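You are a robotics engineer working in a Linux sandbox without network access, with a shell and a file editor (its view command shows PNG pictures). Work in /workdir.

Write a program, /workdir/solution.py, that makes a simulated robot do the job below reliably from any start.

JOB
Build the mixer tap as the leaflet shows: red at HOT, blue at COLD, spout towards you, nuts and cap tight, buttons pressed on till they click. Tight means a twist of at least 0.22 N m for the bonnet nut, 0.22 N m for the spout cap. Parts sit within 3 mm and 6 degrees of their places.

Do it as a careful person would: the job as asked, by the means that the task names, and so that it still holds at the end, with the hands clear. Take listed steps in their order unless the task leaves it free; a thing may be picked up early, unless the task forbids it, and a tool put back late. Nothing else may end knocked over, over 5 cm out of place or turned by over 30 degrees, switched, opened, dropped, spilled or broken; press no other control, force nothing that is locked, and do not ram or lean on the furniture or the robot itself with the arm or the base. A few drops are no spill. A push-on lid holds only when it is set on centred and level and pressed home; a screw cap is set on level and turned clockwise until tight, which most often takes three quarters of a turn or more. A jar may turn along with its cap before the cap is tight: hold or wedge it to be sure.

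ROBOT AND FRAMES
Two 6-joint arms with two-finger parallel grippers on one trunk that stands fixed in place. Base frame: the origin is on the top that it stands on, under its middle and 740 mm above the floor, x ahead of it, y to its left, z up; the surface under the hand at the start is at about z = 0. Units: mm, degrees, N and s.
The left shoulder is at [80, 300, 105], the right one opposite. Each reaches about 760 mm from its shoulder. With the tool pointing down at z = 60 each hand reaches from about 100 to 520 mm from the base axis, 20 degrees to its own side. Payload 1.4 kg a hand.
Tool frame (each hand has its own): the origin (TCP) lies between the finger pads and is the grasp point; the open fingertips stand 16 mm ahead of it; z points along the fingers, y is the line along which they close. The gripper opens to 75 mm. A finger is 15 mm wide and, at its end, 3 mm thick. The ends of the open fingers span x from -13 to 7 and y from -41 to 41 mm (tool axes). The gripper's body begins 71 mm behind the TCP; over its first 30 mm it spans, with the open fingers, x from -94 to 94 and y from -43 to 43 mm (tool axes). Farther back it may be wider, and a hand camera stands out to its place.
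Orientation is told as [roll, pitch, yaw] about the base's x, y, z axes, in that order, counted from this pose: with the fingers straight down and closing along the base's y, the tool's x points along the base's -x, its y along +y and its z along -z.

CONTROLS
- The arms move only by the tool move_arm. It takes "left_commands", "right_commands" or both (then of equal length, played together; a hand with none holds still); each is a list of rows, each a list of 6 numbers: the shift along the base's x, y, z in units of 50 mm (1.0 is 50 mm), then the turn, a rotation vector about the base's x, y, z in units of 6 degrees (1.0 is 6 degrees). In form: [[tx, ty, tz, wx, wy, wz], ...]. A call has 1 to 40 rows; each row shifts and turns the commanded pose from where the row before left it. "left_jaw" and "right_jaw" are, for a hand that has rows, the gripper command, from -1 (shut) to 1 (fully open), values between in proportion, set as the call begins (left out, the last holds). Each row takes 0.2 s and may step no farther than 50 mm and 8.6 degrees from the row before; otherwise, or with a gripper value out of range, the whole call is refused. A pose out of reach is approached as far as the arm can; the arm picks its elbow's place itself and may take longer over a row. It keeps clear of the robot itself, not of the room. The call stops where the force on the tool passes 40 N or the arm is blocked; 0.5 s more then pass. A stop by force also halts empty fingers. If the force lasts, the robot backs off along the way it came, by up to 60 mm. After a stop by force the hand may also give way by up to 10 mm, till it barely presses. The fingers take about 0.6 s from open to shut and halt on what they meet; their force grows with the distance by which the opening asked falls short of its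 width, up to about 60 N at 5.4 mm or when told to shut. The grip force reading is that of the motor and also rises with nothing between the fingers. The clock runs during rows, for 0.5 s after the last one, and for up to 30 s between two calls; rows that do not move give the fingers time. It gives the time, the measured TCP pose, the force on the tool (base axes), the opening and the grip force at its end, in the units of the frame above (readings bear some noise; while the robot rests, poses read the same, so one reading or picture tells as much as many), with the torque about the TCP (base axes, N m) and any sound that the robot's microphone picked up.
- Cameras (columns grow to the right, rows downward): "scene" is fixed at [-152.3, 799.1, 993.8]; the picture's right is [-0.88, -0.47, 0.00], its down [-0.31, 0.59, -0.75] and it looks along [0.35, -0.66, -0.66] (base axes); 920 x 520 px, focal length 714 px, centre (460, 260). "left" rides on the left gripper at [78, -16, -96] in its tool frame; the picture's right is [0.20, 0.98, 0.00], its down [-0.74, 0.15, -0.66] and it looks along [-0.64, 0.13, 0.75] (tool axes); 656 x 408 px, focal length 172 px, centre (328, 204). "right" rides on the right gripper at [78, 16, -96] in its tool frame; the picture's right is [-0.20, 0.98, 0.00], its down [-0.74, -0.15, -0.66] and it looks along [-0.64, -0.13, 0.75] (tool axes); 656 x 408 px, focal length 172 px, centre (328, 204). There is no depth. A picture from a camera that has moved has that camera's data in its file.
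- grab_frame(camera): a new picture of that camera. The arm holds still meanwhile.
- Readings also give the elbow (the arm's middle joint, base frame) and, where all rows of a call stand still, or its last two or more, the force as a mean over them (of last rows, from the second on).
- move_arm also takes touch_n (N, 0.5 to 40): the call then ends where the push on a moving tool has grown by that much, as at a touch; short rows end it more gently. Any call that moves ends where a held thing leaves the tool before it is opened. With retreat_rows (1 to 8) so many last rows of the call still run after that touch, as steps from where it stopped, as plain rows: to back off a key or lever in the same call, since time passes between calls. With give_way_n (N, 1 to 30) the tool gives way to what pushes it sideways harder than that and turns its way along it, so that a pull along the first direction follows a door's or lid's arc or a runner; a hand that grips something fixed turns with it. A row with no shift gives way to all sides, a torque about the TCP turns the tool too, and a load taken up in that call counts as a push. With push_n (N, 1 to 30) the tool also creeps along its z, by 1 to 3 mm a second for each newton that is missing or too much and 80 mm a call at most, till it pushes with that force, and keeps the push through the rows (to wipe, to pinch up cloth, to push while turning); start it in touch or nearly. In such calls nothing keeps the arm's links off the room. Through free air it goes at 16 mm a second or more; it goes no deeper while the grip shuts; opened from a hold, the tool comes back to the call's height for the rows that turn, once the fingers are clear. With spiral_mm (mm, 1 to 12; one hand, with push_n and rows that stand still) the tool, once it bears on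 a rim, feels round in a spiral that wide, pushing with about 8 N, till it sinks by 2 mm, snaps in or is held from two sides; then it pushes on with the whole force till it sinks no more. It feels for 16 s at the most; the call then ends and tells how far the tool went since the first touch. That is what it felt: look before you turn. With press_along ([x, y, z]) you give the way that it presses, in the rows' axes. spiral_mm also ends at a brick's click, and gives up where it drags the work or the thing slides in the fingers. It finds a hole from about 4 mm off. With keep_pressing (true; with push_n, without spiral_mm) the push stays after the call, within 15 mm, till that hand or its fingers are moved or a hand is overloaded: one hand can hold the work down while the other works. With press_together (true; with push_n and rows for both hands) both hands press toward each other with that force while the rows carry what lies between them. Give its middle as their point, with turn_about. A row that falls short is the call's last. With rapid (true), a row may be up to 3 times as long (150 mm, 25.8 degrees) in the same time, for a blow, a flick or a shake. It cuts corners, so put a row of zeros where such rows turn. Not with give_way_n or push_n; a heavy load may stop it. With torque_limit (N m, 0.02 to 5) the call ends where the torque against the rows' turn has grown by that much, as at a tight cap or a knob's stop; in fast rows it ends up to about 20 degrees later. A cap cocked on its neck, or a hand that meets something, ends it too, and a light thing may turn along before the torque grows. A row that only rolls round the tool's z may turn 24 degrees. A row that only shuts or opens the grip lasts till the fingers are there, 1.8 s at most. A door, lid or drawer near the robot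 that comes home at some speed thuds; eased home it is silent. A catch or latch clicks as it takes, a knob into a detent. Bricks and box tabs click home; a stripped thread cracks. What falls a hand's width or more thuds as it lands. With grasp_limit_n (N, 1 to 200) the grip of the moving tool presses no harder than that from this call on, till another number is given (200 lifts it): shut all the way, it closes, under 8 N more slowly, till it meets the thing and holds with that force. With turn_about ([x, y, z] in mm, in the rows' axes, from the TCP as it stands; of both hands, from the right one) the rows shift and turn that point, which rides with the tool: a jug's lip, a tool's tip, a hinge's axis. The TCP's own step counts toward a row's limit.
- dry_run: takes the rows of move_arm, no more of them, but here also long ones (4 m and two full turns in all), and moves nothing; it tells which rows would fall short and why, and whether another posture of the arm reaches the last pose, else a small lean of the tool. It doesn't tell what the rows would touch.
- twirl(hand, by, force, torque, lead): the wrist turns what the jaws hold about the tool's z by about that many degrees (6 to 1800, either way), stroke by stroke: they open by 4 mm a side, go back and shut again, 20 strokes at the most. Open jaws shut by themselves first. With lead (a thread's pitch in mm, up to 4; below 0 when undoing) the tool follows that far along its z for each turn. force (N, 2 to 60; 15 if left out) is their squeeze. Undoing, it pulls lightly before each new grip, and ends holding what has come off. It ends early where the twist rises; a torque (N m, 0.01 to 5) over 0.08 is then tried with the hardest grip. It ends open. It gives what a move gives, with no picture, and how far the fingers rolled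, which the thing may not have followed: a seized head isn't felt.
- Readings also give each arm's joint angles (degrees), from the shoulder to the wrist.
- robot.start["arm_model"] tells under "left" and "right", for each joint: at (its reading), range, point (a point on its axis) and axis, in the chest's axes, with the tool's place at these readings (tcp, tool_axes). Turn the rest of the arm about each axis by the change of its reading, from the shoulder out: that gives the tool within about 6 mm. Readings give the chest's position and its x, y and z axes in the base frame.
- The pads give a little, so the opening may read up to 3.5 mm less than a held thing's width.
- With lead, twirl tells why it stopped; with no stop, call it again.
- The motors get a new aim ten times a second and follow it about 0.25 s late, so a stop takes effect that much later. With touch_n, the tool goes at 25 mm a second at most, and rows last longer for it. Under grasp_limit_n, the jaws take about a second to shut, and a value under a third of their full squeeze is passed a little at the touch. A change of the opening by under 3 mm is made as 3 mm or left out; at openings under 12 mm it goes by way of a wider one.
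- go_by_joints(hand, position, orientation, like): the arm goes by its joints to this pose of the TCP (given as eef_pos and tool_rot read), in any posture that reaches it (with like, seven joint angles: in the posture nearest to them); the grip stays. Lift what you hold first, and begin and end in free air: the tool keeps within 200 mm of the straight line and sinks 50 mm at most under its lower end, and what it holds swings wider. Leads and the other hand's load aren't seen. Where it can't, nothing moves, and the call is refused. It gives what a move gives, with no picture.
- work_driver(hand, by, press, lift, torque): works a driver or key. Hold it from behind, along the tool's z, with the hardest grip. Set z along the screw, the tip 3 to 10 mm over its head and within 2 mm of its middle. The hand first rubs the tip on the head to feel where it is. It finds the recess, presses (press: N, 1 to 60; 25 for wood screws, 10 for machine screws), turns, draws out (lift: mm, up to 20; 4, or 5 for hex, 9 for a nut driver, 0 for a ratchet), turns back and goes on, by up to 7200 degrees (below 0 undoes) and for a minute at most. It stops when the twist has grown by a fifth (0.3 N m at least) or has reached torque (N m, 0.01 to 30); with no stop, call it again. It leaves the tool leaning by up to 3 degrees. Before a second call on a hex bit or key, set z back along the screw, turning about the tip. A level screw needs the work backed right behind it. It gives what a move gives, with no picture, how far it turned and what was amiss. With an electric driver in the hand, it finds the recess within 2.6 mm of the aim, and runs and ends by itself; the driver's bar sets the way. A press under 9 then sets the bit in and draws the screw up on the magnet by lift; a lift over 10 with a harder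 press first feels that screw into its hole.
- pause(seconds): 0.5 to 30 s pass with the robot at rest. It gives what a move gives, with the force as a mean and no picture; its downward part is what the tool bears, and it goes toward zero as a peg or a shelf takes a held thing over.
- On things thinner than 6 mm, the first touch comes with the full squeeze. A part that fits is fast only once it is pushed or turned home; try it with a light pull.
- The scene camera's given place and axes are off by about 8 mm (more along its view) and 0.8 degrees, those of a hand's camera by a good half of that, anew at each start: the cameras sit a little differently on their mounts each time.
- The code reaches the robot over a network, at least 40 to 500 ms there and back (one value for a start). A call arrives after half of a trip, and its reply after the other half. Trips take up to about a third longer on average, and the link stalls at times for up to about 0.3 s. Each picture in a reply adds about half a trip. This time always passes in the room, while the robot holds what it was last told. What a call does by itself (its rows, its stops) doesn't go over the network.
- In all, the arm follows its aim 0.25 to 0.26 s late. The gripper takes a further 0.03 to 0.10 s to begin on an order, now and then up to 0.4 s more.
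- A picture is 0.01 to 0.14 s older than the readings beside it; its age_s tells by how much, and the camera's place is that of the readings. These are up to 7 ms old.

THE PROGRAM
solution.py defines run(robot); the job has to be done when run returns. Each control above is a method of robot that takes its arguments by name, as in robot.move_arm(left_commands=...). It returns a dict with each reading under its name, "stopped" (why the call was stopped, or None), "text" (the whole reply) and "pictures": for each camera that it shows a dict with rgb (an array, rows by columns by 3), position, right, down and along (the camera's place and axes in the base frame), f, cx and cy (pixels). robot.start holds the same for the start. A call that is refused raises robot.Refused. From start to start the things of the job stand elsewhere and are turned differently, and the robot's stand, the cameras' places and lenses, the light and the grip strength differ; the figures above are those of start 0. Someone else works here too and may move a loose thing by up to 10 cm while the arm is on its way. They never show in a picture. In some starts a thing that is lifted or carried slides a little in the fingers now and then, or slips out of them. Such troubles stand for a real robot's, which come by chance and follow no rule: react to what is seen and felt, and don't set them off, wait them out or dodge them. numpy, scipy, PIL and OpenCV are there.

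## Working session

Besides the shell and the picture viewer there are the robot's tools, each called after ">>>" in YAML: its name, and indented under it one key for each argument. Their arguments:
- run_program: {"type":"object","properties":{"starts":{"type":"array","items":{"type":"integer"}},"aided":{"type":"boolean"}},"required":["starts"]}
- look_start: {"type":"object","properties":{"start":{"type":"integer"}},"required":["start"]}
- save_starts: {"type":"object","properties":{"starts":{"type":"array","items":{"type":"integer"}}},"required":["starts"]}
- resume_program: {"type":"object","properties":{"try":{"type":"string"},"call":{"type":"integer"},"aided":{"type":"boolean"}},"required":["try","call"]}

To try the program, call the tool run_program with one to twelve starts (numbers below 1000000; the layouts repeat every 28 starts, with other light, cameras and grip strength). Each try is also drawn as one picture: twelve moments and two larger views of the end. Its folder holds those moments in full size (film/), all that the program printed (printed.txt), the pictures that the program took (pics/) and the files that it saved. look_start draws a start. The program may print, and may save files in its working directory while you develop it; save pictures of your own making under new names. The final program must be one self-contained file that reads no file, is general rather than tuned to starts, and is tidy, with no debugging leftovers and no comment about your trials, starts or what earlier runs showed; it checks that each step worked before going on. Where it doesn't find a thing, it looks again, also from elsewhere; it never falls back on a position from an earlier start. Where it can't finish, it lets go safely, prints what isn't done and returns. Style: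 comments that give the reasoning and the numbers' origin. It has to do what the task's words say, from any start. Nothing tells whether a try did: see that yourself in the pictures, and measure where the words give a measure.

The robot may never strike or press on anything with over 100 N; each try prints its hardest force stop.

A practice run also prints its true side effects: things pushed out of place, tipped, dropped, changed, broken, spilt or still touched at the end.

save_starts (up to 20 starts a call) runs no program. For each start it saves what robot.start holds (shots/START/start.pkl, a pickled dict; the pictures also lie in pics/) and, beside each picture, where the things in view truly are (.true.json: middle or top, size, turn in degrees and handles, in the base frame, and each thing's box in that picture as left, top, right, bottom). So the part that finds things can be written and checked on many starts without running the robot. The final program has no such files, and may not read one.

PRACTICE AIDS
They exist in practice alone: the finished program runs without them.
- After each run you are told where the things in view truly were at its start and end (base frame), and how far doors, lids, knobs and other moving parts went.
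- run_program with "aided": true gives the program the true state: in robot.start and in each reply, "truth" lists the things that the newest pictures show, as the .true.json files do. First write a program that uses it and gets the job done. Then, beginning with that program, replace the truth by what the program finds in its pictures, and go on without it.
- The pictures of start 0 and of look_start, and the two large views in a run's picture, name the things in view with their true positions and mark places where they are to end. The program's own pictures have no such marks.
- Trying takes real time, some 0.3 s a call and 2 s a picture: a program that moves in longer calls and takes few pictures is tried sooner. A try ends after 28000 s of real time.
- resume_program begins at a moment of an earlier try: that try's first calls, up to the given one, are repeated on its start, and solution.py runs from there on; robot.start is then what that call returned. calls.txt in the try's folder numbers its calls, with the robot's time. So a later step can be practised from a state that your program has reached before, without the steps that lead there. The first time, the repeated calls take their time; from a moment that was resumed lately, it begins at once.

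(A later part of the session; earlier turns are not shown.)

```bash
cd /workdir && cat src/35_find.py src/40_room.py src/50_arm.py
```

```text
# ---------------------------------------------------------------------------- finding

# The part of the table that the arms reach, as a grid of cells.
CELL, CORNER = 2.0, np.array([40.0, -580.0])
XS, YS = np.arange(CORNER[0], 720, CELL), np.arange(CORNER[1], 440, CELL)
GRID = np.stack(np.meshgrid(XS, YS, indexing="ij"), -1)

# Middle and half width of each colour, as logarithms of brightness, red/green and blue/green,
# all counted from those of the table's wood: that takes out the light and the camera's cast.
COLOURS = {
    "wood": ((-0.2, 0, 0), (0.8, 0.08, 0.15)),
    "teak": ((-0.7, 0.12, 0.07), (0.3, 0.09, 0.15)),
    "dark": ((-0.8, -0.16, 0.3), (0.55, 0.12, 0.17)),
    "pale": ((0.3, -0.16, 0.28), (0.65, 0.1, 0.14)),
    "white": ((0.6, -0.16, 0.28), (0.4, 0.1, 0.14)),
    "brass": ((-0.3, 0.1, -0.95), (0.9, 0.25, 0.65)),
    "red": ((-0.6, 0.9, 0.1), (0.8, 0.55, 0.45)),
    "blue": ((-0.5, -0.55, 0.9), (0.8, 0.5, 0.45)),
}


def at_height(xy, z):
    return np.concatenate([xy, np.full(xy.shape[:-1] + (1,), z)], -1)


class Search:
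    """Looks for things in several pictures at once: first by colour, then by their edges."""

    def __init__(self, scene, views):
        self.scene, self.views, self.layers, self.maps = scene, views, {}, {}
        for view in views:
            if view.tint is None:
                view.tint = self.tint(view)

    @staticmethod
    def tint(view):
        """A picture's colours, counted from the commonest warm colour on the table."""
        logs = np.log(cv2.GaussianBlur(view.rgb.astype(np.float32), (0, 0), 0.7) + 4)
        tint = cv2.transform(logs, np.array([[1 / 3] * 3, [1, -1, 0], [0, -1, 1]]))
        spots = at_height(GRID[40:230:5, 60:-90:5].reshape(-1, 2), 0)
        uv = view.project(spots[view.inside(spots)])[None]
        seen = sample(tint, uv)[0][sample(view.clear, uv)[0] > 0.5] if uv.size else np.zeros((0, 3))
        seen = seen[seen[:, 2] < -0.28]
        if len(seen) < 30:
            return np.full_like(tint, 9)
        some = seen[::len(seen) // 200 + 1]
        crowd = np.exp(-(((some[:, None] - some) / (0.25, 0.04, 0.07)) ** 2).sum(2)).sum(1)
        alike = (np.abs(seen - some[crowd.argmax()]) < (0.4, 0.08, 0.15)).all(1)
        return tint - np.median(seen[alike], 0)

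    def looks(self, colour, z):
        """For each picture: how much each cell at height z has the colour, and how well it is seen."""
        points = at_height(GRID, z).astype(np.float32)
        middle, width = np.array(COLOURS[colour], np.float32)
        for view in self.views:
            if (view, colour) not in self.maps:
                distance = (((view.tint - middle) / width) ** 2).sum(2)
                self.maps[view, colour] = np.dstack([1 / (1 + distance ** 3), view.clear])
            local = (points - view.eye.astype(np.float32)) @ view.axes.astype(np.float32)
            depth = np.maximum(local[..., 2:], 1)
            found = sample(self.maps[view, colour], local[..., :2] / depth * view.focal + view.centre)
            yield found[..., 0], found[..., 1] * (250 ** 2 / (local * local).sum(2)) ** 1.5

    def layer(self, colour, z):
        """The same as a mean over the pictures, the nearer ones counting for more."""
        key = colour, round(z / 2) * 2
        if key not in self.layers:
            looks = list(self.looks(*key))
            self.layers[key] = sum(a * b for a, b in looks) / (sum(b for _, b in looks) + 0.02)
        return self.layers[key]

    def by_colour(self, shape, z, attitudes, area, count=8):
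        """The likeliest poses of a shape with its origin at height z: (score, p, R)."""
        best, which = np.zeros(GRID.shape[:2], np.float32), np.zeros(GRID.shape[:2], int)
        for number, R in enumerate(attitudes):
            score = np.zeros_like(best)
            for colour, point, weight in shape.skin:
                x, y, up = R @ point
                move = np.array([[1, 0, -round(y / CELL)], [0, 1, -round(x / CELL)]], np.float32)
                score += weight * cv2.warpAffine(self.layer(colour, z + up), move, best.shape[::-1],
                                                 flags=cv2.INTER_NEAREST)
            which[score > best] = number
            best = np.maximum(best, score)
        best = cv2.GaussianBlur(best, (0, 0), 0.7) * area
        peaks = np.argwhere((best == cv2.dilate(best, np.ones((11, 11)))) & (best > 0.08))
        peaks = sorted(map(tuple, peaks), key=lambda cell: -best[cell])[:count]
        return [(best[cell], np.r_[GRID[cell], z], attitudes[which[cell]]) for cell in peaks]

    def by_edges(self, shape, p, R, turns):
        """The pose near by at which the shape's edges are met best: (score, p, R)."""
        others = [t for t in self.scene.known() if t.hand is None] + [Thing("guess", shape, p, R)]
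        sights = []
        for view in sorted(self.views, key=lambda view: np.linalg.norm(view.eye - p))[:7]:
            marks = shape.edges((view.eye - p) @ R)
            points = marks[:, :3] @ R.T + p
            shown = ~self.scene.hidden(points, view, others)
            shown &= sample(view.clear, view.project(points)[None])[0] > 0.9
            if shown.sum() > 0.25 * len(marks):
                normals = view.normals(points[shown], marks[shown, 3:6] @ R.T)[1]
                weight = shown.mean() * (250 / np.linalg.norm(view.eye - p)) ** 2
                sights.append((view, points[shown] - p, normals, weight))
        best = (0.0, p, 0.0)
        for step, count in ((1.5, 4), (0.5, 2)) if sights else ():
            steps = np.arange(-count, count + 1) * step
            places = best[1] + at_height(np.stack(np.meshgrid(steps, steps), -1).reshape(-1, 2), 0)
            for angle in best[2] + (steps / 2 if turns else np.zeros(1)):
                score = sum(weight * view.agreement(view.project(
                    places[:, None] + offsets @ turn(angle * UP).T), normals).mean(1)
                    for view, offsets, normals, weight in sights)
                score = score / (sum(sight[3] for sight in sights) + 0.1)
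                if score.max() > best[0]:
                    best = (score.max(), places[score.argmax()], angle)
        return best[0], best[1], turn(best[2] * UP) @ R

    def candidates(self, shape, z, attitudes, area):
        """Poses that both colour and edges speak for, the best first: (colour, edges, p, R)."""
        found = [(colour, *self.by_edges(shape, p, R, len(attitudes) > 1))
                 for colour, p, R in self.by_colour(shape, z, attitudes, area)]
        return sorted(found, key=lambda guess: -guess[0] ** 0.5 * guess[1])


# ---------------------------------------------------------------------------- obstacles

def outline(points):
    """The cells' polygon under some points, as OpenCV draws it with four fraction bits."""
    return cv2.convexHull(((points[:, :2] - CORNER) / CELL * 16)[:, ::-1].round().astype(np.int32))


def disc(radius):
    cells = np.arange(-int(radius / CELL), int(radius / CELL) + 1) * CELL
    return (np.hypot(*np.meshgrid(cells, cells)) <= radius + 0.5).astype(np.uint8)


def relief(things, ground=None, apart_from=None):
    """The height of the things' tops over each cell, but for solids near an upright axis."""
    heights = np.zeros(GRID.shape[:2], np.float32) if ground is None else ground.copy()
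    lumps = [solid.corners @ thing.R.T + thing.p for thing in things for solid in thing.shape.solids]
    drawn = np.zeros_like(heights)
    for corners in sorted(lumps, key=lambda corners: corners[:, 2].max()):
        if apart_from is None or np.linalg.norm(corners[:, :2] - apart_from[:2], axis=1).max() > 33:
            cv2.fillConvexPoly(drawn, outline(corners), float(corners[:, 2].max()), shift=4)
    return np.maximum(heights, drawn)


def furniture(search, things):
    """Heights of all that is not a part: wherever no picture shows the table's wood."""
    looks = list(search.looks("wood", 0))
    seen = sum(weight > 0.03 for _, weight in looks)
    wood = np.max([share * (weight > 0.03) for share, weight in looks], 0) > 0.4
    wood = cv2.morphologyEx(wood.astype(np.uint8), cv2.MORPH_CLOSE, disc(3)) > 0
    parts = cv2.dilate(relief(things), disc(14)) > 0
    other = cv2.morphologyEx((~wood & ~parts & (seen > 0)).astype(np.uint8), cv2.MORPH_OPEN, disc(5))
    heights = 40 * other.astype(np.float32)  # the pads and plates that lie about are lower
    # Walls stand 10 mm beyond the table's right and back edges.
    right = YS[np.argmax(wood[(XS > 130) & (XS < 480)].mean(0) > 0.4)]
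    back = XS[::-1][np.argmax(wood[::-1, (YS > 130) & (YS < 330)].mean(1) > 0.4)]
    heights[(GRID[..., 0] > back) | (GRID[..., 1] < right)] = 0
    heights[(GRID[..., 0] > back + 10) | (GRID[..., 1] < right - 10)] = 900
    # The leaflet covers the table from its foot to the back, and leans back by 0.64 mm a mm.
    covered = ~wood[(XS > back - 90) & (XS < back - 30)]
    span = cv2.morphologyEx((covered.mean(0) > 0.8).astype(np.uint8), cv2.MORPH_OPEN, np.ones((80, 1)))
    span = (span.ravel() > 0) & (YS > right) & (YS < 250)
    if span.any():
        foot = XS[::-1][np.argmax(wood[::-1, span].mean(1) > 0.5)]
        slope = np.clip(8 + (XS - foot) / 0.64, 0, 270) * (XS > foot)
        heights[:, span] = np.maximum(heights[:, span] * (XS <= foot)[:, None], slope[:, None])
    for y in (300, -300):  # the arms' own bases; Arm.reaches keeps clear of what is higher
        heights[np.linalg.norm(GRID - (60, y), axis=2) < 42] = 60
    return relief(search.scene.props, heights)


class Obstacles:
    """A height map, grown by several margins, that clouds of points are tried against."""
    MARGINS = (0, 2, 5, 9, 15)

    def __init__(self, heights):
        self.heights = heights
        grown = [cv2.dilate(heights, disc(margin)) for margin in self.MARGINS]
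        self.grown = np.array([np.where(h > 0, h + margin * 0.7, -50) for h, margin in zip(grown, self.MARGINS)])

    def lifts(self, points):
        """For each margin: how far the points would have to rise to keep it."""
        cells = np.clip(((points[:, :2] - CORNER) / CELL).round().astype(int), 0, (len(XS) - 1, len(YS) - 1))
        return (self.grown[:, cells[:, 0], cells[:, 1]] - points[:, 2]).max(1)

    def clearance(self, points):
        """The widest margin that the points keep, or -1 if they touch something."""
        return max([-1] + [m for m, lift in zip(self.MARGINS, self.lifts(points)) if lift <= 0])


# ---------------------------------------------------------------------------- moving

@lru_cache(None)
def hand_cloud(side, opening):
    camera = Solid([(x, side * y, z) for x in (60, 98) for y in (2, 34) for z in (-125, -78)])
    return np.vstack([hand_shape(side, opening).cloud, camera.surface(10)])


class Arm(Model):
    """Moves the tool to true poses: the model turns them into the readings to aim for."""
    # Degrees by which friction leaves each joint short of its aim.
    FRICTION = np.array([0.1, 0.1, 0.1, 0.4, 0.5, 0.45])
    # dry_run objects where the hand comes this near to the shoulder's axis or to the upper arm's.
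    SHOULDER, UPPER_ARM = 52, 22

    def __init__(self, robot, scene, name):
        super().__init__(scene, robot.start, name)
        self.robot, self.scene = robot, scene
        self.order = self.read  # the pose last commanded; rows are steps from it
        self.in_step = False    # whether that is known exactly: a stop leaves it anywhere near
        self.load, self.gripped = None, 0.0
        self.clicks = 0
        self.reply = robot.start

    def bearing(self, p):
        x, y, _ = p - self.chain.points[0]
        return np.arctan2(y, x) / RAD

    def joints_for(self, p, R, margin):
        """The joint readings at which the tool truly has this pose; None if out of reach."""
        tilt, shift = self.stand()
        bearing = self.bearing(p)
        seed = np.array([bearing, 20, 75, 65, 90, wrapped(bearing - heading(R))])
        q, reached = self.chain.inverse(tilt.T @ (p - shift), tilt.T @ R, seed)
        q = q - self.bent(q - self.bent(q)[0])[0]
        return q if reached and self.chain.margin(q) > margin and q[2] > 15 else None

    def reaches(self, p, R, margin, opening=75):
        """Whether a pose is within the joints' ranges and keeps the hand off the arm itself."""
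        q = self.joints_for(p, R, margin)
        if q is None:
            return False
        at, tool, _, (_, shoulder, elbow, *_) = self.chain.forward(q)
        points = hand_cloud(self.side, opening) @ tool.T + at
        return (distance(points, shoulder * (1, 1, 0), shoulder) > self.SHOULDER
                and distance(points, shoulder, elbow) > self.UPPER_ARM)

    def call(self, control, **arguments):
        self.reply = getattr(self.robot, control)(**arguments)
        self.note(self.reply)
        self.listen(self.reply)
        return self.reply

    def listen(self, reply):
        self.clicks += "snap" in reply["text"] or "click" in reply["text"]

    def lose_step(self):
        self.order, self.in_step = self.read, False

    def send(self, poses, rest=2, opening=None, **options):
        """Commands a list of poses, one a row, then rests for some rows; tells what stopped it."""
        rows, (p, R) = [], self.order
        for next_p, next_R in poses:
            step = np.r_[(next_p - p) / 50, turn_of(next_R @ R.T) / 6]
            count = int(max(np.linalg.norm(step[:3]), np.linalg.norm(step[3:]) * 6 / 8.4) / 0.98) + 1
            rows += [(step / count).tolist()] * count
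            p, R = next_p, next_R
        rows += [[0.0] * 6] * rest
        if opening is not None:
            options[self.name + "_jaw"] = float(np.clip(opening / 37.5 - 1, -1, 1))
        for first in range(0, len(rows), 40):
            reply = self.call("move_arm", **{self.name + "_commands": rows[first:first + 40]}, **options)
            stopped = reply["stopped"] or ("out of reach" if "out of reach" in reply["text"] else None)
            if self.load and ("left the tool" in reply["text"] or self.opening < self.gripped / 2):
                part, self.load = self.load, None
                part.lose()
                self.lose_step()
                raise Trouble(f"the {part.name} slipped out of the fingers")
            if stopped:
                self.lose_step()
                return stopped
        self.order = p, R
        return None

    def follow(self, poses, rest=2, **options):
        """Goes through true poses, leading each joint by its friction."""
        last, orders = self.q, []
        for p, R in poses:
            q = self.joints_for(p, R, margin=-2)
            if q is None:
                raise Trouble(f"the {self.name} hand cannot reach {p.round()}")
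            if np.abs(q - last).max() > 1e-6 or not orders:
                lead = self.FRICTION * np.tanh((q - last) / 0.15)
            ordered = np.clip(q + lead, *(self.chain.limits + (0.3, -0.3)).T)
            orders.append(self.chain.forward(ordered)[:2])
            last = q
        return self.send(orders, rest, **options)

    def go(self, poses, **options):
        """Follows poses through free air; where the arm ends up then tells what was commanded."""
        stopped = self.follow(poses, **options)
        if stopped:
            raise Trouble(f"the {self.name} hand was stopped on its way ({stopped})")
        missed = self.q - self.joints_for(*poses[-1], margin=-9)
        ordered = self.chain.inverse(*self.order, self.q)[0]
        self.order = self.chain.forward(ordered + missed * (0.3 if self.in_step else 0.9))[:2]
        self.in_step = True

    def rise(self, height, rest=2):
        self.go(self.line(self.p + height * UP, self.R, min(10, height / 2.5)), rest=rest)

    def touch(self, p, R, force):
        """Goes slowly towards a pose until the push on the tool has grown by so many N."""
        step = min(5, np.linalg.norm(p - self.p) / 4 + 0.5)
        return self.follow(self.line(p, R, step), touch_n=force) is not None

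    def push(self, force, rows, **options):
        """Presses straight down; the arm's own control then decides what is commanded."""
        self.send([], rest=rows, push_n=force, press_along=[0, 0, -1], **options)
        self.lose_step()

    def settle(self, p, R, within=0.5, tries=3):
        """Corrects the pose until the fingertips are near enough to it."""
        for _ in range(tries):
            off = self.p - p + 12 * (self.R - R)[:, 2]
            if np.linalg.norm(off * (1, 1, 0.6)) < within:
                break
            self.go(self.line(p, R, 15))

    def line(self, p, R, step, start=None):
        """Poses on the straight way to a pose, step mm or a quarter as many degrees apart."""
        p0, R0 = start or (self.p, self.R)
        spin = turn_of(R @ R0.T)
        count = int(max(np.linalg.norm(p - p0), 4 * np.linalg.norm(spin)) / step) + 1
        return [(p0 + (p - p0) * k / count, turn(spin * k / count) @ R0) for k in range(1, count + 1)]

    def route(self, p, R, obstacles, opening=None):
        """Up, across above the obstacles, and down to a pose; if need be, on a bow away from the walls."""
        opening = min(75, 2 * np.ceil(max(self.opening, opening or 0) / 2))
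        yaws = [self.bearing(at) + wrapped(heading(axes) - self.bearing(at))
                for at, axes in ((self.p, self.R), (p, R))]
        first, last = turn(-yaws[0] * UP) @ self.R, turn(-yaws[1] * UP) @ R
        spin = turn_of(last @ first.T)
        length = max(np.linalg.norm((p - self.p)[:2]), 4 * abs(yaws[1] - yaws[0]), 4 * np.linalg.norm(spin))
        inwards = ((290, -150 * self.side, 0) - (p + self.p) / 2) * (1, 1, 0)
        for bow in (0, 40, 80, 130):
            shares = np.linspace(0, 1, int((length + 2 * bow) / 14) + 2)[:, None]
            places = self.p + (p - self.p) * shares + bow * np.sin(np.pi * shares) * unit(inwards)
            levels = [turn((yaws[0] + (yaws[1] - yaws[0]) * s) * UP) @ turn(spin * s) @ first
                      for s in shares[:, 0]]
            poses = self.crossing(places, levels, obstacles, opening)
            if poses:
                # A pose that is given twice lets the lagging arm catch up at a corner.
                up = self.line(np.r_[self.p[:2], poses[0][0][2]], poses[0][1], 25)
                return up + up[-1:] + poses[2:-1:2] + poses[-1:] * 2 + self.line(p, R, 20, poses[-1])
        raise Trouble(f"the {self.name} hand finds no way to {p.round()}")

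    def crossing(self, places, levels, obstacles, opening):
        """Lifts poses clear of the obstacles, or gives None. Where the wrist cannot point down
        at that height, the hand leans outwards."""
        cloud = hand_cloud(self.side, opening)
        if self.load:
            cloud = np.vstack([cloud, self.load.shape.cloud @ self.load.R.T + self.load.p])
        bearings = [turn(self.bearing(at) * UP) for at in places]
        apart = np.abs(np.subtract.outer(*[np.arange(len(places))] * 2))
        leans = np.zeros(len(places))
        for _ in range(14):
            axes = [turn(-lean * way[:, 1]) @ level for way, level, lean in zip(bearings, levels, leans)]
            needs, kept = [], []
            for at, tool, way in zip(places, axes, bearings):
                points = cloud @ tool.T + at
                lifts = [lift for lift in obstacles.lifts(points) if lift < 200]  # more is a wall
                beside = np.linalg.norm((points - self.chain.points[0] - 20 * way[:, 0])[:, :2], axis=1)
                over = 107 + np.sqrt(np.maximum((self.SHOULDER + 2) ** 2 - beside ** 2, 0)) - points[:, 2]
                # At least 45 mm up: a part that was moved unnoticed is lower than that.
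                needs.append(at[2] + max(*lifts, *over[beside < self.SHOULDER + 2], 45 - points[:, 2].min(), -999))
                kept.append(len(lifts))
            if min(kept) < max(1, min(3, kept[0], kept[-1])) and min(kept[1:]) < 3:
                return None
            needs = cv2.dilate(np.array(needs), np.ones((5, 1))).ravel()
            needs[0], needs[-1] = max(needs[0], places[0, 2]), max(needs[-1], places[-1, 2])
            tops = np.minimum(np.maximum.accumulate(needs), np.maximum.accumulate(needs[::-1])[::-1])
            poses = [(np.r_[at[:2], top], tool) for at, top, tool in zip(places, tops, axes)]
            short = np.array([self.joints_for(*pose, margin=0.5) is None for pose in poses])
            if not short.any():
                return poses if all(self.reaches(*pose, 0, opening) for pose in poses[2:-2]) else None
            leans = np.max(leans + 4 * short - 3 * apart, 1)
        return None

    def look(self):
        reply = self.robot.grab_frame(camera=self.name)
        self.listen(reply)
        view = View(self, reply["pictures"][self.name])
        nudge = 0.4 * (view.tcp - self.read[0])  # each reading has its own noise, so only in part
        self.bias, self.read = self.bias + nudge, (self.read[0] + nudge, self.read[1])
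        self.scene.absorb(view)
        return view
```

```bash
cd /workdir && cat src/60_job.py
```

```text
# ---------------------------------------------------------------------------- the job

class Kind(NamedTuple):
    """How a kind of part is found, held and mounted; lengths in mm."""
    stands: float    # height of its foot as it is laid out
    width: float     # between the fingers
    tips: float      # height of the fingertips over its foot: low to hold it, high to let it in
    lean: float      # degrees that the hand may lean and still hold it well
    gates: tuple     # heights of its foot at which it meets a post or a stem
    lowest: float = 0       # and at which the fingers can take it no farther
    headings: tuple = (0,)  # to try in the search; a round part needs but one


STEM_TOP = 113
LONG, POINTED = tuple(range(0, 180, 4)), tuple(range(0, 360, 4))
KINDS = {  # in the order of the search: large and plain things first
    "base plate": Kind(14, 55, -3, 25, (MIDDLE_TOP, SIDE_TOP), 34.5, LONG),
    "deck cover": Kind(0, 58, 4, 25, (MIDDLE_TOP, SIDE_TOP), 0, LONG),
    "spout": Kind(8, 41, 4, 30, (MIDDLE_TOP,), 0, POINTED),
    "bell cover": Kind(0, 51, 8, 25, (STEM_TOP, 80)),
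    "tap knob": Kind(0, 43, 5, 35, (STEM_TOP,)),
    "spout cap": Kind(0, 40, 3, 20, (MIDDLE_TOP,), MIDDLE_TOP - 3),
    "bonnet nut": Kind(0, 39, 2.5, 15, (STEM_TOP - 10, SIDE_TOP), SIDE_TOP - 3),
    "bearing ring": Kind(0, 41, 1.5, 15, (MIDDLE_TOP,)),
    "hot cartridge": Kind(6, 10, 34, 35, (SIDE_TOP,)),
    "cold cartridge": Kind(6, 10, 34, 35, (SIDE_TOP,)),
    "diverter": Kind(6, 15, 16, 35, (MIDDLE_TOP,), 95),
    "hot button": Kind(0, 20, 2.5, 10, (STEM_TOP,)),
    "cold button": Kind(0, 20, 2.5, 10, (STEM_TOP,)),
    "valve seat": Kind(0, 19, 4.5, 10, (SIDE_TOP,), 70.7),
}
SCREWED = ("bonnet nut", "spout cap")

# The leaflet's steps: the part, its post and the height of its foot when it is home.
HOT, MIDDLE, COLD = PITCH, 0.0, -PITCH
LEAFLET = [("base plate", MIDDLE, BOARD), ("deck cover", MIDDLE, 35.3),
           ("valve seat", HOT, 38), ("valve seat", COLD, 38),
           ("hot cartridge", HOT, 48), ("cold cartridge", COLD, 48),
           ("bonnet nut", HOT, 65), ("bonnet nut", COLD, 65),
           ("bell cover", HOT, 51), ("bell cover", COLD, 51),
           ("tap knob", HOT, 84), ("tap knob", COLD, 84),
           ("hot button", HOT, 108.5), ("cold button", COLD, 108.5),
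           ("diverter", MIDDLE, 80.5), ("bearing ring", MIDDLE, 51), ("spout", MIDDLE, 59),
           ("bearing ring", MIDDLE, 92), ("spout cap", MIDDLE, 100)]

# Places (x, y, z), yaws and leans from which the hands' cameras cover the table, well above
# the tallest post; the last of each is where that hand waits while the other one works.
ROUNDS = {
    "right": [((330, -200, 155), 0, 5), ((330, -90, 155), 45, 8), ((400, -20, 150), 25, 25),
              ((220, -60, 150), 20, 0), ((190, -220, 150), 10, 0), ((210, -370, 150), -20, 0),
              ((340, -370, 150), -15, 5), ((450, -340, 150), -10, 20), ((430, -190, 155), 10, 20),
              ((230, -300, 160), 0, 3)],
    "left": [((470, 170, 140), -10, 20), ((330, 200, 140), 0, 5), ((300, 60, 140), -50, 10),
             ((200, 190, 140), -10, 0), ((210, 410, 165), 30, 3)],
}


def grasp_pose(kind, p, yaw, lean):
    """The tool's pose for holding a part that stands at p, with the pads' last 5 mm on its axis."""
    R = attitude(yaw, lean)
    height = kind.tips + 5 * np.cos(lean * RAD) + 7 * np.sin(lean * RAD)  # a tip is 14 mm wide
    return p + height * UP - 11 * R[:, 2], R


class Job:
    def __init__(self, robot):
        self.scene = Scene()
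        self.right, self.left = (Arm(robot, self.scene, name) for name in ("right", "left"))
        self.body = self.scene.add("body", SHAPES["body"], swell=0)
        self.body.loose = False
        self.parts = [self.scene.add(name, SHAPES[name]) for name, _, _ in LEAFLET]
        self.ground = None

    # ------------------------------------------------------------------------ looking round

    def standing(self, but=None):
        return [thing for thing in self.scene.known() if thing.hand is None and thing is not but]

    def obstacles(self, but=None, apart_from=None):
        return Obstacles(relief(self.standing(but), self.ground, apart_from))

    def around(self, part):
        """What the hand has to keep clear of as it takes a part; the spout's own tube counts."""
        return self.obstacles(None, part.p) if part.name == "spout" else self.obstacles(part)

    def survey(self):
        scene, views = self.scene, []
        for arm in (self.right, self.left):
            arm.go(arm.line(np.r_[arm.p[:2] - (15, 0), 150], attitude(0, 8), 30), rest=0)
            for place, yaw, lean in ROUNDS[arm.name]:
                arm.go(arm.line(np.array(place, float), attitude(yaw, lean), 35), rest=3)
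                views.append(arm.look())
                if self.body.p is None:
                    self.find_body(views[-1])
            if self.body.p is None:
                raise Trouble("the tap's body is not to be seen")
        scene.pin(self.body)
        for _ in range(2):  # each part that is found places the cameras better for the rest
            for view in views:
                scene.absorb(view)
            search = Search(scene, views)
            for name in KINDS:
                for part in self.parts:
                    if part.name == name and part.p is None:
                        self.find(part, search, (KINDS[name].stands,))
        for arm in (self.right, self.left):
            arm.note(arm.reply)
        self.ground = furniture(search, self.standing())

    def find_body(self, view):
        """The red and the blue label tell roughly where the body is; its edges do the rest."""
        headings = [turn(angle * UP) for angle in range(-45, 46, 3)]
        found = Search(self.scene, [view]).by_colour(self.body.shape, 0, headings, 1.0)
        if found and found[0][0] > 0.6:
            self.scene.put(self.body, *found[0][1:], (25, 25, 0, 0, 0, 6))
            self.scene.absorb(view)

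    def find(self, part, search, heights):
        attitudes = [turn(angle * UP) for angle in KINDS[part.name].headings]
        taken = relief(self.standing(part))
        found = [guess for z in heights for guess in search.candidates(part.shape, z, attitudes, taken < z + 3)]
        found = [guess for guess in found if guess[0] > 0.45 and guess[1] > 0.33]
        if found:
            self.scene.put(part, *max(found, key=lambda guess: guess[0] * guess[1] ** 2)[2:], (2, 2, 0.2, 0, 0, 1))
        return part.p is not None

    def seek(self, part):
        """Looks for a part from several sides round where it was lost, then all over the table."""
        near = part.last_place
        arm = self.right if near[1] < 130 else self.left
        close = []
        for yaw, lean in ((0, 10), (50, 10), (-50, 10)):
            yaw += arm.bearing(near)
            out = near - arm.chain.points[0]
            back = max(0, np.linalg.norm(out[:2]) - 400) * turn(arm.bearing(near) * UP)[:, 0]
            close.append((arm, np.r_[(near - back)[:2], 145], yaw, lean + 10))
        far = [(hand, np.array(place, float), yaw, lean) for hand in (self.right, self.left)
               for place, yaw, lean in ROUNDS[hand.name]]
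        views = []
        for arm, place, yaw, lean in close + far:
            R = attitude(yaw, lean)
            if (arm.joints_for(place, R) is None
                    or self.obstacles().clearance(arm.cloud(75) @ R.T + place) < 5):
                continue
            self.travel(arm, place, R, 75)
            views.append(arm.look())
            if len(views) > 1 and self.find(part, Search(self.scene, views), {0, KINDS[part.name].stands}):
                for view in views:
                    self.scene.absorb(view)
                for hand in (self.right, self.left):
                    hand.note(hand.reply)
                return
        raise Trouble(f"the {part.name} is nowhere to be seen")

    def lose(self, part):
        part.last_place, part.p, part.hand, part.loose = part.pose()[0], None, None, True

    # ------------------------------------------------------------------------ planning

    def holds(self, arm, kind, p, heights, yaws, lean, obstacles, spare):
        """The cheapest yaw at which the hand fits round a part at p and reaches all the heights."""
        options = []
        for yaw in yaws:
            at, R = grasp_pose(kind, p, yaw, lean)
            room = obstacles.clearance(hand_cloud(arm.side, min(75, kind.width + spare)) @ R.T + at)
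            if room >= 0:
                options.append((60 / (room + 1.5) + abs(wrapped(yaw - arm.bearing(p))) / 20, yaw))
        for cost, yaw in sorted(options):
            at, R = grasp_pose(kind, p, yaw, lean)
            if all(arm.joints_for(at + up * UP, R, margin=3) is not None for up in heights):
                return cost, yaw
        return None

    def plan(self, arm, part, p, R, rise):
        """The cheapest way for a hand to take a part and set it down at the pose p, R,
        coming from so many mm above: (cost, lean, yaw at the taking, yaw at the setting down)."""
        kind, best = KINDS[part.name], None
        here, there = self.around(part), self.obstacles(part, p)
        for lean in range(0, int(kind.lean) + 1, 5):
            if best and best[0] < lean / 2:
                break
            if kind.headings == (0,):
                choices = [(range(-120, 151, 15), range(-120, 151, 15))]
            else:
                turns = (90, -90) if kind.headings == LONG else range(-40, 41, 10)
                goals = (heading(R), heading(R) + 180) if kind.headings == LONG else (heading(R),)
                choices = [([heading(part.R) + by], [goal + by]) for by in turns for goal in goals]
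            for takes, puts in choices:
                take = self.holds(arm, kind, part.p, (0, self.hover(part)), takes, lean, here, 10)
                put = take and self.holds(arm, kind, p, (0, rise), puts, lean, there, 8)
                if put and (best is None or take[0] + put[0] + lean / 2 < best[0]):
                    best = (take[0] + put[0] + lean / 2, lean, take[1], put[1])
        return best

    @staticmethod
    def hover(part):
        """How far above its grasp the hand has its fingertips clear of the part."""
        cloud = part.shape.cloud
        return cloud[np.linalg.norm(cloud[:, :2], axis=1) < 35, 2].max() - KINDS[part.name].tips + 8

    def relay_spot(self, part):
        """A clear spot on the table between the two arms."""
        free = (relief(self.standing(part), self.ground) == 0).astype(np.uint8)
        room = cv2.distanceTransform(free, cv2.DIST_L2, 5) * CELL
        merit = np.minimum(room, 55) - 0.25 * np.linalg.norm(GRID - (240, 0), axis=2)
        return np.r_[GRID[np.unravel_index(merit.argmax(), merit.shape)], 0]

    # ------------------------------------------------------------------------ taking

    def travel(self, arm, p, R, opening=None):
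        self.park(self.left if arm is self.right else self.right)
        arm.go(arm.route(p, R, self.obstacles(), opening), rest=2, opening=opening)

    def park(self, arm):
        place, yaw, lean = ROUNDS[arm.name][-1]
        if np.linalg.norm(arm.p - place) > 25:
            arm.go(arm.route(np.array(place, float), attitude(yaw, lean), self.obstacles()))

    def watch(self, arm):
        """Takes a picture, and gives up the place of any loose part near by that it doesn't show."""
        view = arm.look()
        gone = [thing for thing, marks in view.sight.items()
                if thing.loose and thing.hand is None and thing.support < 0.27
                and len(marks) > 20 and np.linalg.norm(thing.p - view.eye) < 300]
        for thing in gone:
            self.lose(thing)
        if gone:
            raise Trouble(f"the {gone[0].name} is not where it was")

    def take(self, arm, part, lean, yaw):
        kind, scene = KINDS[part.name], self.scene
        yaw -= heading(part.R)

        def pose(up=0.0):
            return grasp_pose(kind, part.p + up * UP, yaw + heading(part.R), lean)

        top, room = self.hover(part), self.around(part)
        for spare in (22, 16, 10):
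            opening = min(75, kind.width + spare)
            if room.clearance(hand_cloud(arm.side, opening) @ pose()[1].T + pose()[0]) >= 5:
                break
        self.travel(arm, *pose(top), opening)
        self.watch(arm)
        if (part.support or 0) < 0.35:
            self.lose(part)
            raise Trouble(f"the {part.name} is not where it was")
        arm.settle(*pose(top), within=spare / 4 - 1, tries=2)
        arm.go(arm.line(*pose(2.5), 10))
        self.watch(arm)
        arm.settle(*pose(), within=0.8)
        p, R = (part.p - arm.p) @ arm.R, arm.R.T @ part.R
        arm.send([], rest=5, opening=0, grasp_limit_n=200 if part.name == "spout" else 40)
        if abs(arm.opening + 1.5 - kind.width) > 4:
            arm.send([], rest=4, opening=opening)
            raise Trouble(f"the fingers did not close on the {part.name}")
        # The pads centre the part and square it to themselves.
        R = aligning(R[:, 2], R[:, 2] * (1, 0, 1)) @ R
        if kind.headings == LONG:
            R = aligning(R[:, 0], np.array([0, np.sign(R[1, 0]), 0])) @ R
        scene.put(part, p * (1, 0, 1), R, (1, 0.4, 0.6, 0.5, 1.5, 0.7), arm)
        arm.load, part.firm = part, 0
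        arm.go(arm.line(arm.p + 15 * UP, arm.R, 6), rest=1)
        arm.look()
        part.firm = max(part.support or 0, 0.5)

    def over(self, arm, yaw, lean, p, R):
        """The tool's pose that brings the part it holds to the pose p, R."""
        part, tool = arm.load, attitude(yaw, lean)
        tool = aligning(tool @ part.R[:, 2], UP) @ tool
        headings = KINDS[part.name].headings
        if headings != (0,):
            off = wrapped(heading(R) - heading(tool @ part.R))
            tool = turn(wrapped(2 * off) / 2 * UP) @ tool
        return p - tool @ part.p, tool

    def let_go(self, arm):
        part = arm.load
        p, R = part.pose()
        arm.load = None
        arm.send([], rest=4, opening=min(75, KINDS[part.name].width + 10))
        self.scene.put(part, p, R, (1, 1, 2, 1, 1, 1))

    def withdraw(self, arm, part):
        tips = (arm.p + 16 * arm.R[:, 2])[2]
        up = max(8, part.p[2] + KINDS[part.name].tips + self.hover(part) + 2 - tips)
        arm.go(arm.line(arm.p + up * UP, arm.R, 10))

    def set_down(self, arm, spot, yaw, lean):
        part = arm.load
        R = part.pose()[1]
        self.travel(arm, *self.over(arm, yaw, lean, spot + 12 * UP, R))
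        arm.look()
        arm.touch(*self.over(arm, yaw, lean, spot - 4 * UP, R), 6)
        self.let_go(arm)
        self.scene.put(part, part.p * (1, 1, 0), turn(heading(part.R) * UP), (2, 2, 0.2, 0, 0, 1))
        self.withdraw(arm, part)
        self.watch(arm)

    def relay(self, part):
        spot = self.relay_spot(part)
        plans = [(self.plan(arm, part, spot, part.R, 15), arm) for arm in (self.left, self.right)]
        plans = [(plan, arm) for plan, arm in plans if plan]
        if not plans:
            raise Trouble(f"neither hand can take the {part.name}")
        (_, lean, take, put), arm = min(plans, key=lambda pair: pair[0])
        self.take(arm, part, lean, take)
        self.set_down(arm, spot, put, lean)

    # ------------------------------------------------------------------------ mounting

    def insert(self, axis, depth, yaw, lean):
        """Threads the part in the right hand on to its post and takes it down to a height."""
        arm = self.right
        part, gates = arm.load, KINDS[arm.load.name].gates

        def pose(z):
            return self.over(arm, yaw, lean, axis + z * UP, self.body.R)

        def foot():
            return part.pose()[0] - axis

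        def align(z):
            for _ in range(3):
                arm.look()
                if np.linalg.norm(foot()[:2]) < 0.5 and foot()[2] < z + 6:
                    break
                arm.settle(*pose(z), within=0.4, tries=2)

        self.travel(arm, *pose(max(gates[0], STEM_TOP * (part.name == "bonnet nut")) + 9))
        for gate in gates:
            goal = max(gate - 7, depth - 4 * (depth != KINDS[part.name].lowest or part.name in SCREWED))
            if foot()[2] > gate + 15:
                if gate == gates[0]:
                    align(foot()[2] - 3)
                arm.touch(*pose(gate + 5), 10)
            for attempt in range(4):
                align(gate + 3)
                arm.touch(*pose(goal), 8)
                arm.look()
                if foot()[2] > gate - 2 and attempt != 0:
                    arm.feel_in()
                    arm.look()
                if foot()[2] < gate - 2:
                    break
                arm.go(arm.line(*pose(gate + 4), 4))
            else:
                raise Trouble(f"the {part.name} does not go on its post")
        if foot()[2] > depth + 1:
            arm.touch(*pose(depth - 5 * (depth != KINDS[part.name].lowest)), 12)
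            arm.look()
        if foot()[2] > depth + 2.5:
            raise Trouble(f"the {part.name} sticks on its post")

    def tighten(self, part, axis, home):
        arm, kind = self.right, KINDS[part.name]
        for _ in range(8):
            arm.look()
            arm.settle(*grasp_pose(kind, axis + (part.p[2] + 1.5) * UP, heading(arm.R), 0), within=0.8)
            reply = arm.call("twirl", hand=arm.name, by=360, force=25, torque=0.35, lead=2)
            arm.order, arm.in_step = arm.read, False
            self.scene.put(part, axis + max(home, part.p[2] - 2) * UP, np.eye(3), (0.5, 0.5, 1.5, 0.5, 0.5, 0))
            if "torque asked" in reply["text"]:
                return
        raise Trouble(f"the {part.name} does not get tight")

    def press(self, part):
        """Presses a button on with the shut fingertips."""
        arm = self.right
        R = attitude(heading(arm.R), 5)
        arm.send([], rest=5, opening=0, grasp_limit_n=15)
        arm.look()
        arm.settle(part.p + 15 * UP - 16 * R[:, 2], R)
        for force in (20, 30):
            arm.touch(part.p + 7 * UP - 16 * R[:, 2], R, 4)
            reply = arm.call("move_arm", right_commands=[[0] * 6] * 8, push_n=force)
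            arm.order, arm.in_step = arm.read, False
            arm.go(arm.line(arm.p + 12 * UP, R, 4))
            if "click" in reply["text"]:
                break
        arm.send([], rest=4, opening=50)

    def mount(self, part, post, home):
        kind, arm, body = KINDS[part.name], self.right, self.body
        axis, depth = body.p + body.R @ (0, post, 0), max(home, kind.lowest)
        goal = axis + depth * UP, body.R, max(kind.gates[0], STEM_TOP * (part.name == "bonnet nut")) + 9 - depth
        plan = self.plan(arm, part, *goal)
        if plan is None:
            self.relay(part)
            plan = self.plan(arm, part, *goal)
        if plan is None:
            raise Trouble(f"the hand finds no way to mount the {part.name}")
        _, lean, take, put = plan
        self.take(arm, part, lean, take)
        self.insert(axis, depth, put, lean)
        self.let_go(arm)
        part.loose = False
        if part.name in SCREWED:
            self.tighten(part, axis, home)
        elif depth > home:
            self.scene.put(part, axis + home * UP, turn(heading(part.R) * UP), (1, 1, 3, 1, 1, 1))
        self.withdraw(arm, part)
        if "button" in part.name:
            self.press(part)
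        arm.look()

    def recover(self):
        """Brings both hands back to a known state after a trouble."""
        for arm in (self.right, self.left):
            part = arm.load
            if part and arm.finger_force < 3:
                arm.load = None
                self.lose(part)
            elif part:
                self.set_down(arm, self.relay_spot(part), heading(arm.R), 0)

    def do(self, part, post, home):
        for _ in range(5):
            try:
                self.recover()
                for other in self.parts:
                    if other.p is None:
                        self.seek(other)
                return self.mount(part, post, home)
            except Trouble as trouble:
                print(f"Trouble: {trouble}.")
        raise Trouble(f"the {part.name} could not be mounted")

    def build(self):
        self.survey()
        for part, (_, post, home) in zip(self.parts, LEAFLET):
            self.do(part, post, home)
        self.park(self.right)


def run(robot):
    Job(robot).build()
```

```bash
cd /workdir && cat hook.py smoke.py build.py lg.sh st.py dev.py cr.py; ls runs
```

```text
# ---- development hook (not part of the final program)
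import pickle, time as _time, sys as _sys, traceback as _tb, os as _os, json as _json
F_LOG = open("log.txt", "w", buffering=1)
np.set_printoptions(suppress=True, precision=1, linewidth=200, legacy="1.25")
def log(*a): _print(*a, file=F_LOG)
_print = print
def print(*a): log("!!", *a); _print(*a)
DEV = dict(job=None, n=0, calls=0, part=None, t0=_time.time(), start=None)
_os.makedirs("ov", exist_ok=True)
def _who():
    f = _sys._getframe(2); names = []
    while f and len(names) < 2:
        if f.f_code.co_name not in ("send", "follow", "call", "_w", "go", "<lambda>", "watch", "_f"): names.append(f.f_code.co_name)
        f = f.f_back
    return "/".join(names[::-1])
def _rel(p):
    j = DEV["job"]
    return (p - j.body.p) @ j.body.R if j and j.body.p is not None else p
def _tilt(R): return np.array([R[0, 2], R[1, 2]]) / RAD
_call, _look, _plan, _init, _do, _run, _cand, _survey = Arm.call, Arm.look, Job.plan, Job.__init__, Job.do, run, Search.candidates, Job.survey
def call(self, control, **k):
    DEV["calls"] += 1
    r = _call(self, control, **k)
    extra = [l.split("; the commanded")[0].replace("the force on the tool changed by as much as was asked", "TOUCH") for l in r["text"].split("\n") if not l.startswith(("left_", "right_", "t:", "chest", "right joints", "left joints"))]
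    o = {a: (round(b, 2) if isinstance(b, float) else b) for a, b in k.items() if "commands" not in a}
    log(f"  {r['t']:.0f} #{DEV['calls']} {self.name[0]} {_who()} {len(k.get(self.name + '_commands', []))}", o or "", "tcp", _rel(self.p), "F", self.force, f"w {self.opening} g {self.finger_force}", *(["foot", _rel(self.load.pose()[0])] if self.load else []), *[e[:330] for e in extra])
    return r
def look(self):
    DEV["calls"] += 1
    v = _look(self); DEV["n"] += 1; t = self.load or DEV["part"]
    weak = {x.name: round(x.support, 2) for x, m in v.sight.items() if x.support < .4 and len(m) > 20 and np.linalg.norm(x.pose()[0] - v.eye) < 300}
    log(f"  LOOK {DEV['n']} {_who()}", *([t.name, "sup", t.support and round(t.support, 2), "at", _rel(t.pose()[0]), "tilt", _tilt(t.pose()[1]), "hd", round(heading(t.pose()[1]), 1), f"sw {t.swell * t.shape.size:.2f}"] + (["inhand", t.p, round(np.arctan2(t.R[0, 2], -t.R[2, 2]) / RAD, 1)] if t.hand else []) if t is not None and t.p is not None else []), weak or "")
    pickle.dump(dict(rgb=v.rgb, eye=v.eye, axes=v.axes, focal=v.focal, centre=v.centre, q=v.q, tool=(self.p, self.R), opening=v.opening, hand=self.name,
                     things=[(x.name, *x.pose(), x.hand is not None, v.sight.get(x), x.support, x.swell) for x in self.scene.known()]), open(f"ov/{DEV['n']}.pkl", "wb"))
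    return v
def plan(self, arm, part, *a, **k):
    r = _plan(self, arm, part, *a, **k); log("  PLAN", arm.name, part.name, part.p, r and np.array(r[:4], float)); return r
def cand(self, shape, z, *a):
    r = _cand(self, shape, z, *a)
    log("  CAND", [k for k, s in SHAPES.items() if s is shape], z, len(self.views), [(round(float(c[0]), 2), round(float(c[1]), 2), c[2][:2].round().tolist()) for c in r[:3]]); return r
def init(self, robot):
    _init(self, robot); DEV["job"] = self; DEV["start"] = robot.start
_TK = ("p", "R", "swell", "loose", "firm", "last_place"); _AK = ("errors", "last_seen", "order", "in_step", "bias", "reply", "q", "read")
def _save(j, k):
    pickle.dump(dict(start=DEV["start"], cov=j.scene.cov, ground=j.ground, k=k, calls=DEV["calls"], things=[{a: getattr(t, a) for a in _TK} for t in j.scene.things],
                     arms=[{a: getattr(h, a) for a in _AK} for h in (j.right, j.left)]), open(f"state{k}.pkl", "wb"))
def _restore(robot, path):
    s = pickle.load(open(path, "rb"))
    class R: start = s["start"]
    j = Job(R); j.scene.cov, j.ground = s["cov"], s["ground"]; DEV["calls"] = s["calls"]
    for t, d in zip(j.scene.things, s["things"]): t.__dict__.update(d)
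    for h, d in zip((j.right, j.left), s["arms"]): h.__dict__.update(d); h.robot = robot; h.note(h.reply)
    return j, s["k"]
def do(self, part, post, home):
    k = self.parts.index(part); _save(self, k)
    DEV["part"] = part; log(f"== {part.name} {post} step {k} call {DEV['calls']} real {_time.time() - DEV['t0']:.0f}s"); return _do(self, part, post, home)
Arm.call, Arm.look, Job.plan, Job.__init__, Job.do, Search.candidates = call, look, plan, init, do, cand
def run(robot):
    try:
        if "arm_model" in robot.start and robot.start.get("t", 0) < 1: _run(robot)
        else:
            c = _json.load(open("/workdir/resume.json")); j, k = _restore(robot, f"/workdir/runs/{c['run']}/state{c['k']}.pkl")
            for i in range(k, c.get("to", len(LEAFLET))): j.do(j.parts[i], *LEAFLET[i][1:])
            j.park(j.right)
    except Exception: log(_tb.format_exc())
    j = DEV["job"]
    if j.ground is not None: cv2.imwrite("ground.png", np.clip(relief(j.standing(), j.ground) * 2, 0, 255).astype(np.uint8)[::-1, ::-1])
    log("END", f"real {_time.time() - DEV['t0']:.0f}s", [(t.name, _rel(t.pose()[0])) for t in j.parts if t.p is not None])
# runs solution.py against an ideal arm whose cameras draw the program's own belief; catches coding slips only
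import sys,os,pickle,runpy,numpy as np,cv2,copy
from scipy.spatial.transform import Rotation as Ro
run,k=sys.argv[1],int(sys.argv[2]) if len(sys.argv)>2 else -1
os.makedirs('/tmp/smoke',exist_ok=True); os.chdir('/tmp/smoke')
G=runpy.run_path('/workdir/solution.py'); G=G['Arm'].send.__globals__
class Fake:
    class Refused(Exception): pass
    def __init__(s,start,reply):
        s.start=start; s.r={a:copy.deepcopy(b) for a,b in reply.items() if a not in('pictures','arm_model')}; s.n=0; s.job=None
        s.ch={h:G['Chain'](start['arm_model'][h],np.array(start['chest position'])) for h in('left','right')}
    def pose(s,h): return np.array(s.r[h+'_eef_pos']),Ro.from_euler('xyz',s.r[h+'_tool_rot'],degrees=True).as_matrix()
    def move_arm(s,**a):
        s.r['text']='sound: click' if 'push_n' in a else ''; s.r['stopped']=None
        for h in('left','right'):
            if h+'_commands' not in a: continue
            assert 1<=len(a[h+'_commands'])<=40
            p,R=s.pose(h); q=np.array(s.r[h+'_joint angles'])
            for row in a[h+'_commands']:
                row=np.array(row,float); assert np.linalg.norm(row[:3])<=1 and np.linalg.norm(row[3:])*6<=8.6
                p=p+row[:3]*50; R=G['turn'](row[3:]*6)@R; q[G['JOINTS']]=s.ch[h].inverse(p,R@G['TOOL_DOWN'],q[G['JOINTS']])[0]; s.r['t']+=.2
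            s.r[h+'_eef_pos']=list(p); s.r[h+'_tool_rot']=list(Ro.from_matrix(R).as_euler('xyz',degrees=True)); s.r[h+'_joint angles']=list(q)
            if h+'_jaw' in a:
                w=(a[h+'_jaw']+1)*37.5; s.r[h+'_finger_force']=0
                if w==0 and a.get('grasp_limit_n',0)>20: w=G['KINDS'][G['DEV']['part'].name].width-1.5; s.r[h+'_finger_force']=38
                s.r[h+'_gripper_width']=w
        return copy.deepcopy(s.r)
    def twirl(s,**a): return dict(s.r,text='the twist at the wrist rose to the torque asked for')
    def pause(s,**a): return s.r
    def grab_frame(s,camera):
        s.n+=1
        if k<0 and s.n<=15: rgb=pickle.load(open(f'/workdir/runs/{run}/ov/{s.n}.pkl','rb'))['rgb']
        arm=getattr(G['DEV']['job'],camera); p,R=arm.read; A=R@arm.lens[1]
        if k>=0 or s.n>15:
            rgb=np.full((408,656,3),(160,120,80),np.uint8); G['Scene'].support=lambda *a:.8
        return dict(pictures={camera:dict(rgb=rgb,position=list(p+R@arm.lens[0]),right=A[:,0],down=A[:,1],along=A[:,2],f=172.,cx=328.,cy=204.)})
if k<0:
    st=pickle.load(open(f"/workdir/shots/{int(run.split('start')[1])%28}/start.pkl",'rb')); G['run'](Fake(st,st))
else:
    S=pickle.load(open(f'/workdir/runs/{run}/state{k}.pkl','rb')); f=Fake(S['start'],S['arms'][0]['reply'])
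    for a,b in S['arms'][1]['reply'].items():
        if a.startswith('left_'): f.r[a]=b
    j,k=G['_restore'](f,f'/workdir/runs/{run}/state{k}.pkl')
    for i in range(k,int(sys.argv[3]) if len(sys.argv)>3 else 19): j.do(j.parts[i],*G['LEAFLET'][i][1:])
os.system("grep -E '^(==|!!|Trace|END|  File|[A-Za-z]*Error|  PLAN)' log.txt | cut -c1-170")
import glob,re,sys
s=''.join(open(f).read() for f in sorted(glob.glob('/workdir/src/[0-9]*.py')))
s=re.sub(r'\bF\(([-0-9.]+)\)',r'\1',s)
for f in sys.argv[1:]: s+=open(f).read()
compile(s,'solution.py','exec'); open('/workdir/solution.py','w').write(s)
#!/bin/bash
# lg.sh run_dir step [width] : one step of the log
awk -v a="step $2 " 'f&&index($0,"== ")==1{exit} index($0,"== ")==1&&index($0,a){f=1} f' runs/$1/log.txt | sed -e "s/ (right hand)//; s/'//g; s/  */ /g; s/\[ /[/g; s/ \]/]/g" | cut -c1-${3:-190}
from dev import *
def restore(run,k):
    s=pickle.load(open(f'/workdir/runs/{run}/state{k}.pkl','rb'))
    class R: start=s['start']
    j=Job(R); j.ground=s['ground']
    if s['cov'].shape==j.scene.cov.shape: j.scene.cov=s['cov']
    for t,d in zip(j.scene.things,s['things']): t.__dict__.update(d)
    for h,d in zip((j.right,j.left),s['arms']): h.__dict__.update(d); h.note(h.reply)
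    return j
from util import *
import glob,time
F=lambda x:x
for f in sorted(glob.glob('/workdir/src/[0-9]*.py')): exec(compile(open(f).read(),f,'exec'))
def overlay(view,sc=2,box=None,dots=True):
    im=cv2.resize(view.rgb,None,fx=sc,fy=sc,interpolation=cv2.INTER_CUBIC); im=(255*(im/255)**0.75).astype(np.uint8)
    for th,m in view.sight.items():
        if not dots: break
        _,uv,n=Scene.drawn(th,m,view); off,tr=view.nearest_edges(uv,n,1.5)
        for (u,w),ok in zip((uv+.5)*sc-.5,(np.abs(off)<.9)&(tr>.3)):
            cv2.circle(im,(int(round(u*8)),int(round(w*8))),6,(0,255,0) if ok else (255,0,255),-1,cv2.LINE_AA,3)
    if box is not None:
        u,w,a,b=box; im=np.pad(im,((400,400),(400,400),(0,0))); u=int(np.clip(u*sc,0,656*sc))+400; w=int(np.clip(w*sc,0,408*sc))+400; im=im[w-b:w+b,u-a:u+a]
    return np.ascontiguousarray(im[::-1,::-1])
class _FH:
    lens=(np.zeros(3),np.eye(3)); q=None; opening=75
    class chain:
        inverse=staticmethod(lambda *a:(None,))
def view_of(d):
    A=d['axes']; v=View(_FH,dict(rgb=d['rgb'],f=d['focal'],cx=d['centre'][0]+.5,cy=d['centre'][1]+.5,position=d['eye'],right=A[:,0],down=A[:,1],along=A[:,2]))
    v.eye,v.axes=d['eye'],A; return v
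# cr.py run name size half n1 n2 ... : crops round a thing from ov pickles
from util import *
import sys,pickle
def crop(run,n,name,size,half,dots=False,which=None):
    d=pickle.load(open(f'/workdir/runs/{run}/ov/{n}.pkl','rb'))
    def pr(P):
        l=(P-d['eye'])@d['axes']; return l[...,:2]/l[...,2:]*d['focal']+d['centre']
    if isinstance(name,str):
        c=[t for t in d['things'] if t[0]==name]; t=min(c,key=lambda t:np.linalg.norm(t[1]-d['tool'][0])); P=t[1]+t[2][:,2]*8
    else: P=name
    c=pr(P); k=size/(2*half*d['focal']/np.linalg.norm(P-d['eye']))
    M=np.array([[-k,0,size/2+k*c[0]],[0,-k,size/2+k*c[1]]]); im=cv2.warpAffine(d['rgb'],M,(size,size),flags=cv2.INTER_CUBIC); im=(255*(im/255)**.7).astype(np.uint8)
    if dots:
        for t in d['things']:
            if t[4] is not None:
                for q in pr(t[4][:,:3]@t[2].T+t[1])@M[:,:2].T+M[:,2]: cv2.circle(im,tuple(np.round(q*8).astype(int)),9,(0,255,0),-1,cv2.LINE_AA,3)
    cv2.putText(im,str(n),(2,12),0,.45,(255,255,0)); return im
if __name__=='__main__':
    run,size=sys.argv[1],int(sys.argv[2]); ims=[]
    for a in sys.argv[3:]:
        name,half,ns=a.split(':')[:3]
        ims+=[crop(run,n,name,size,float(half),a.endswith(':d')) for n in ns.split(',')]
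    grid(ims,1600//size,'/workdir/v/a.png')
003_start0
004_start0
005_start0
005_start2
006_start0
007_start1
007_start12
007_start16
007_start17
007_start3
007_start7
008_start1
008_start7
009_start1
009_start3
010_start1
010_start12
010_start17
010_start3
011_start1
011_start12
011_start17
011_start3
012_start0
013_start0
```

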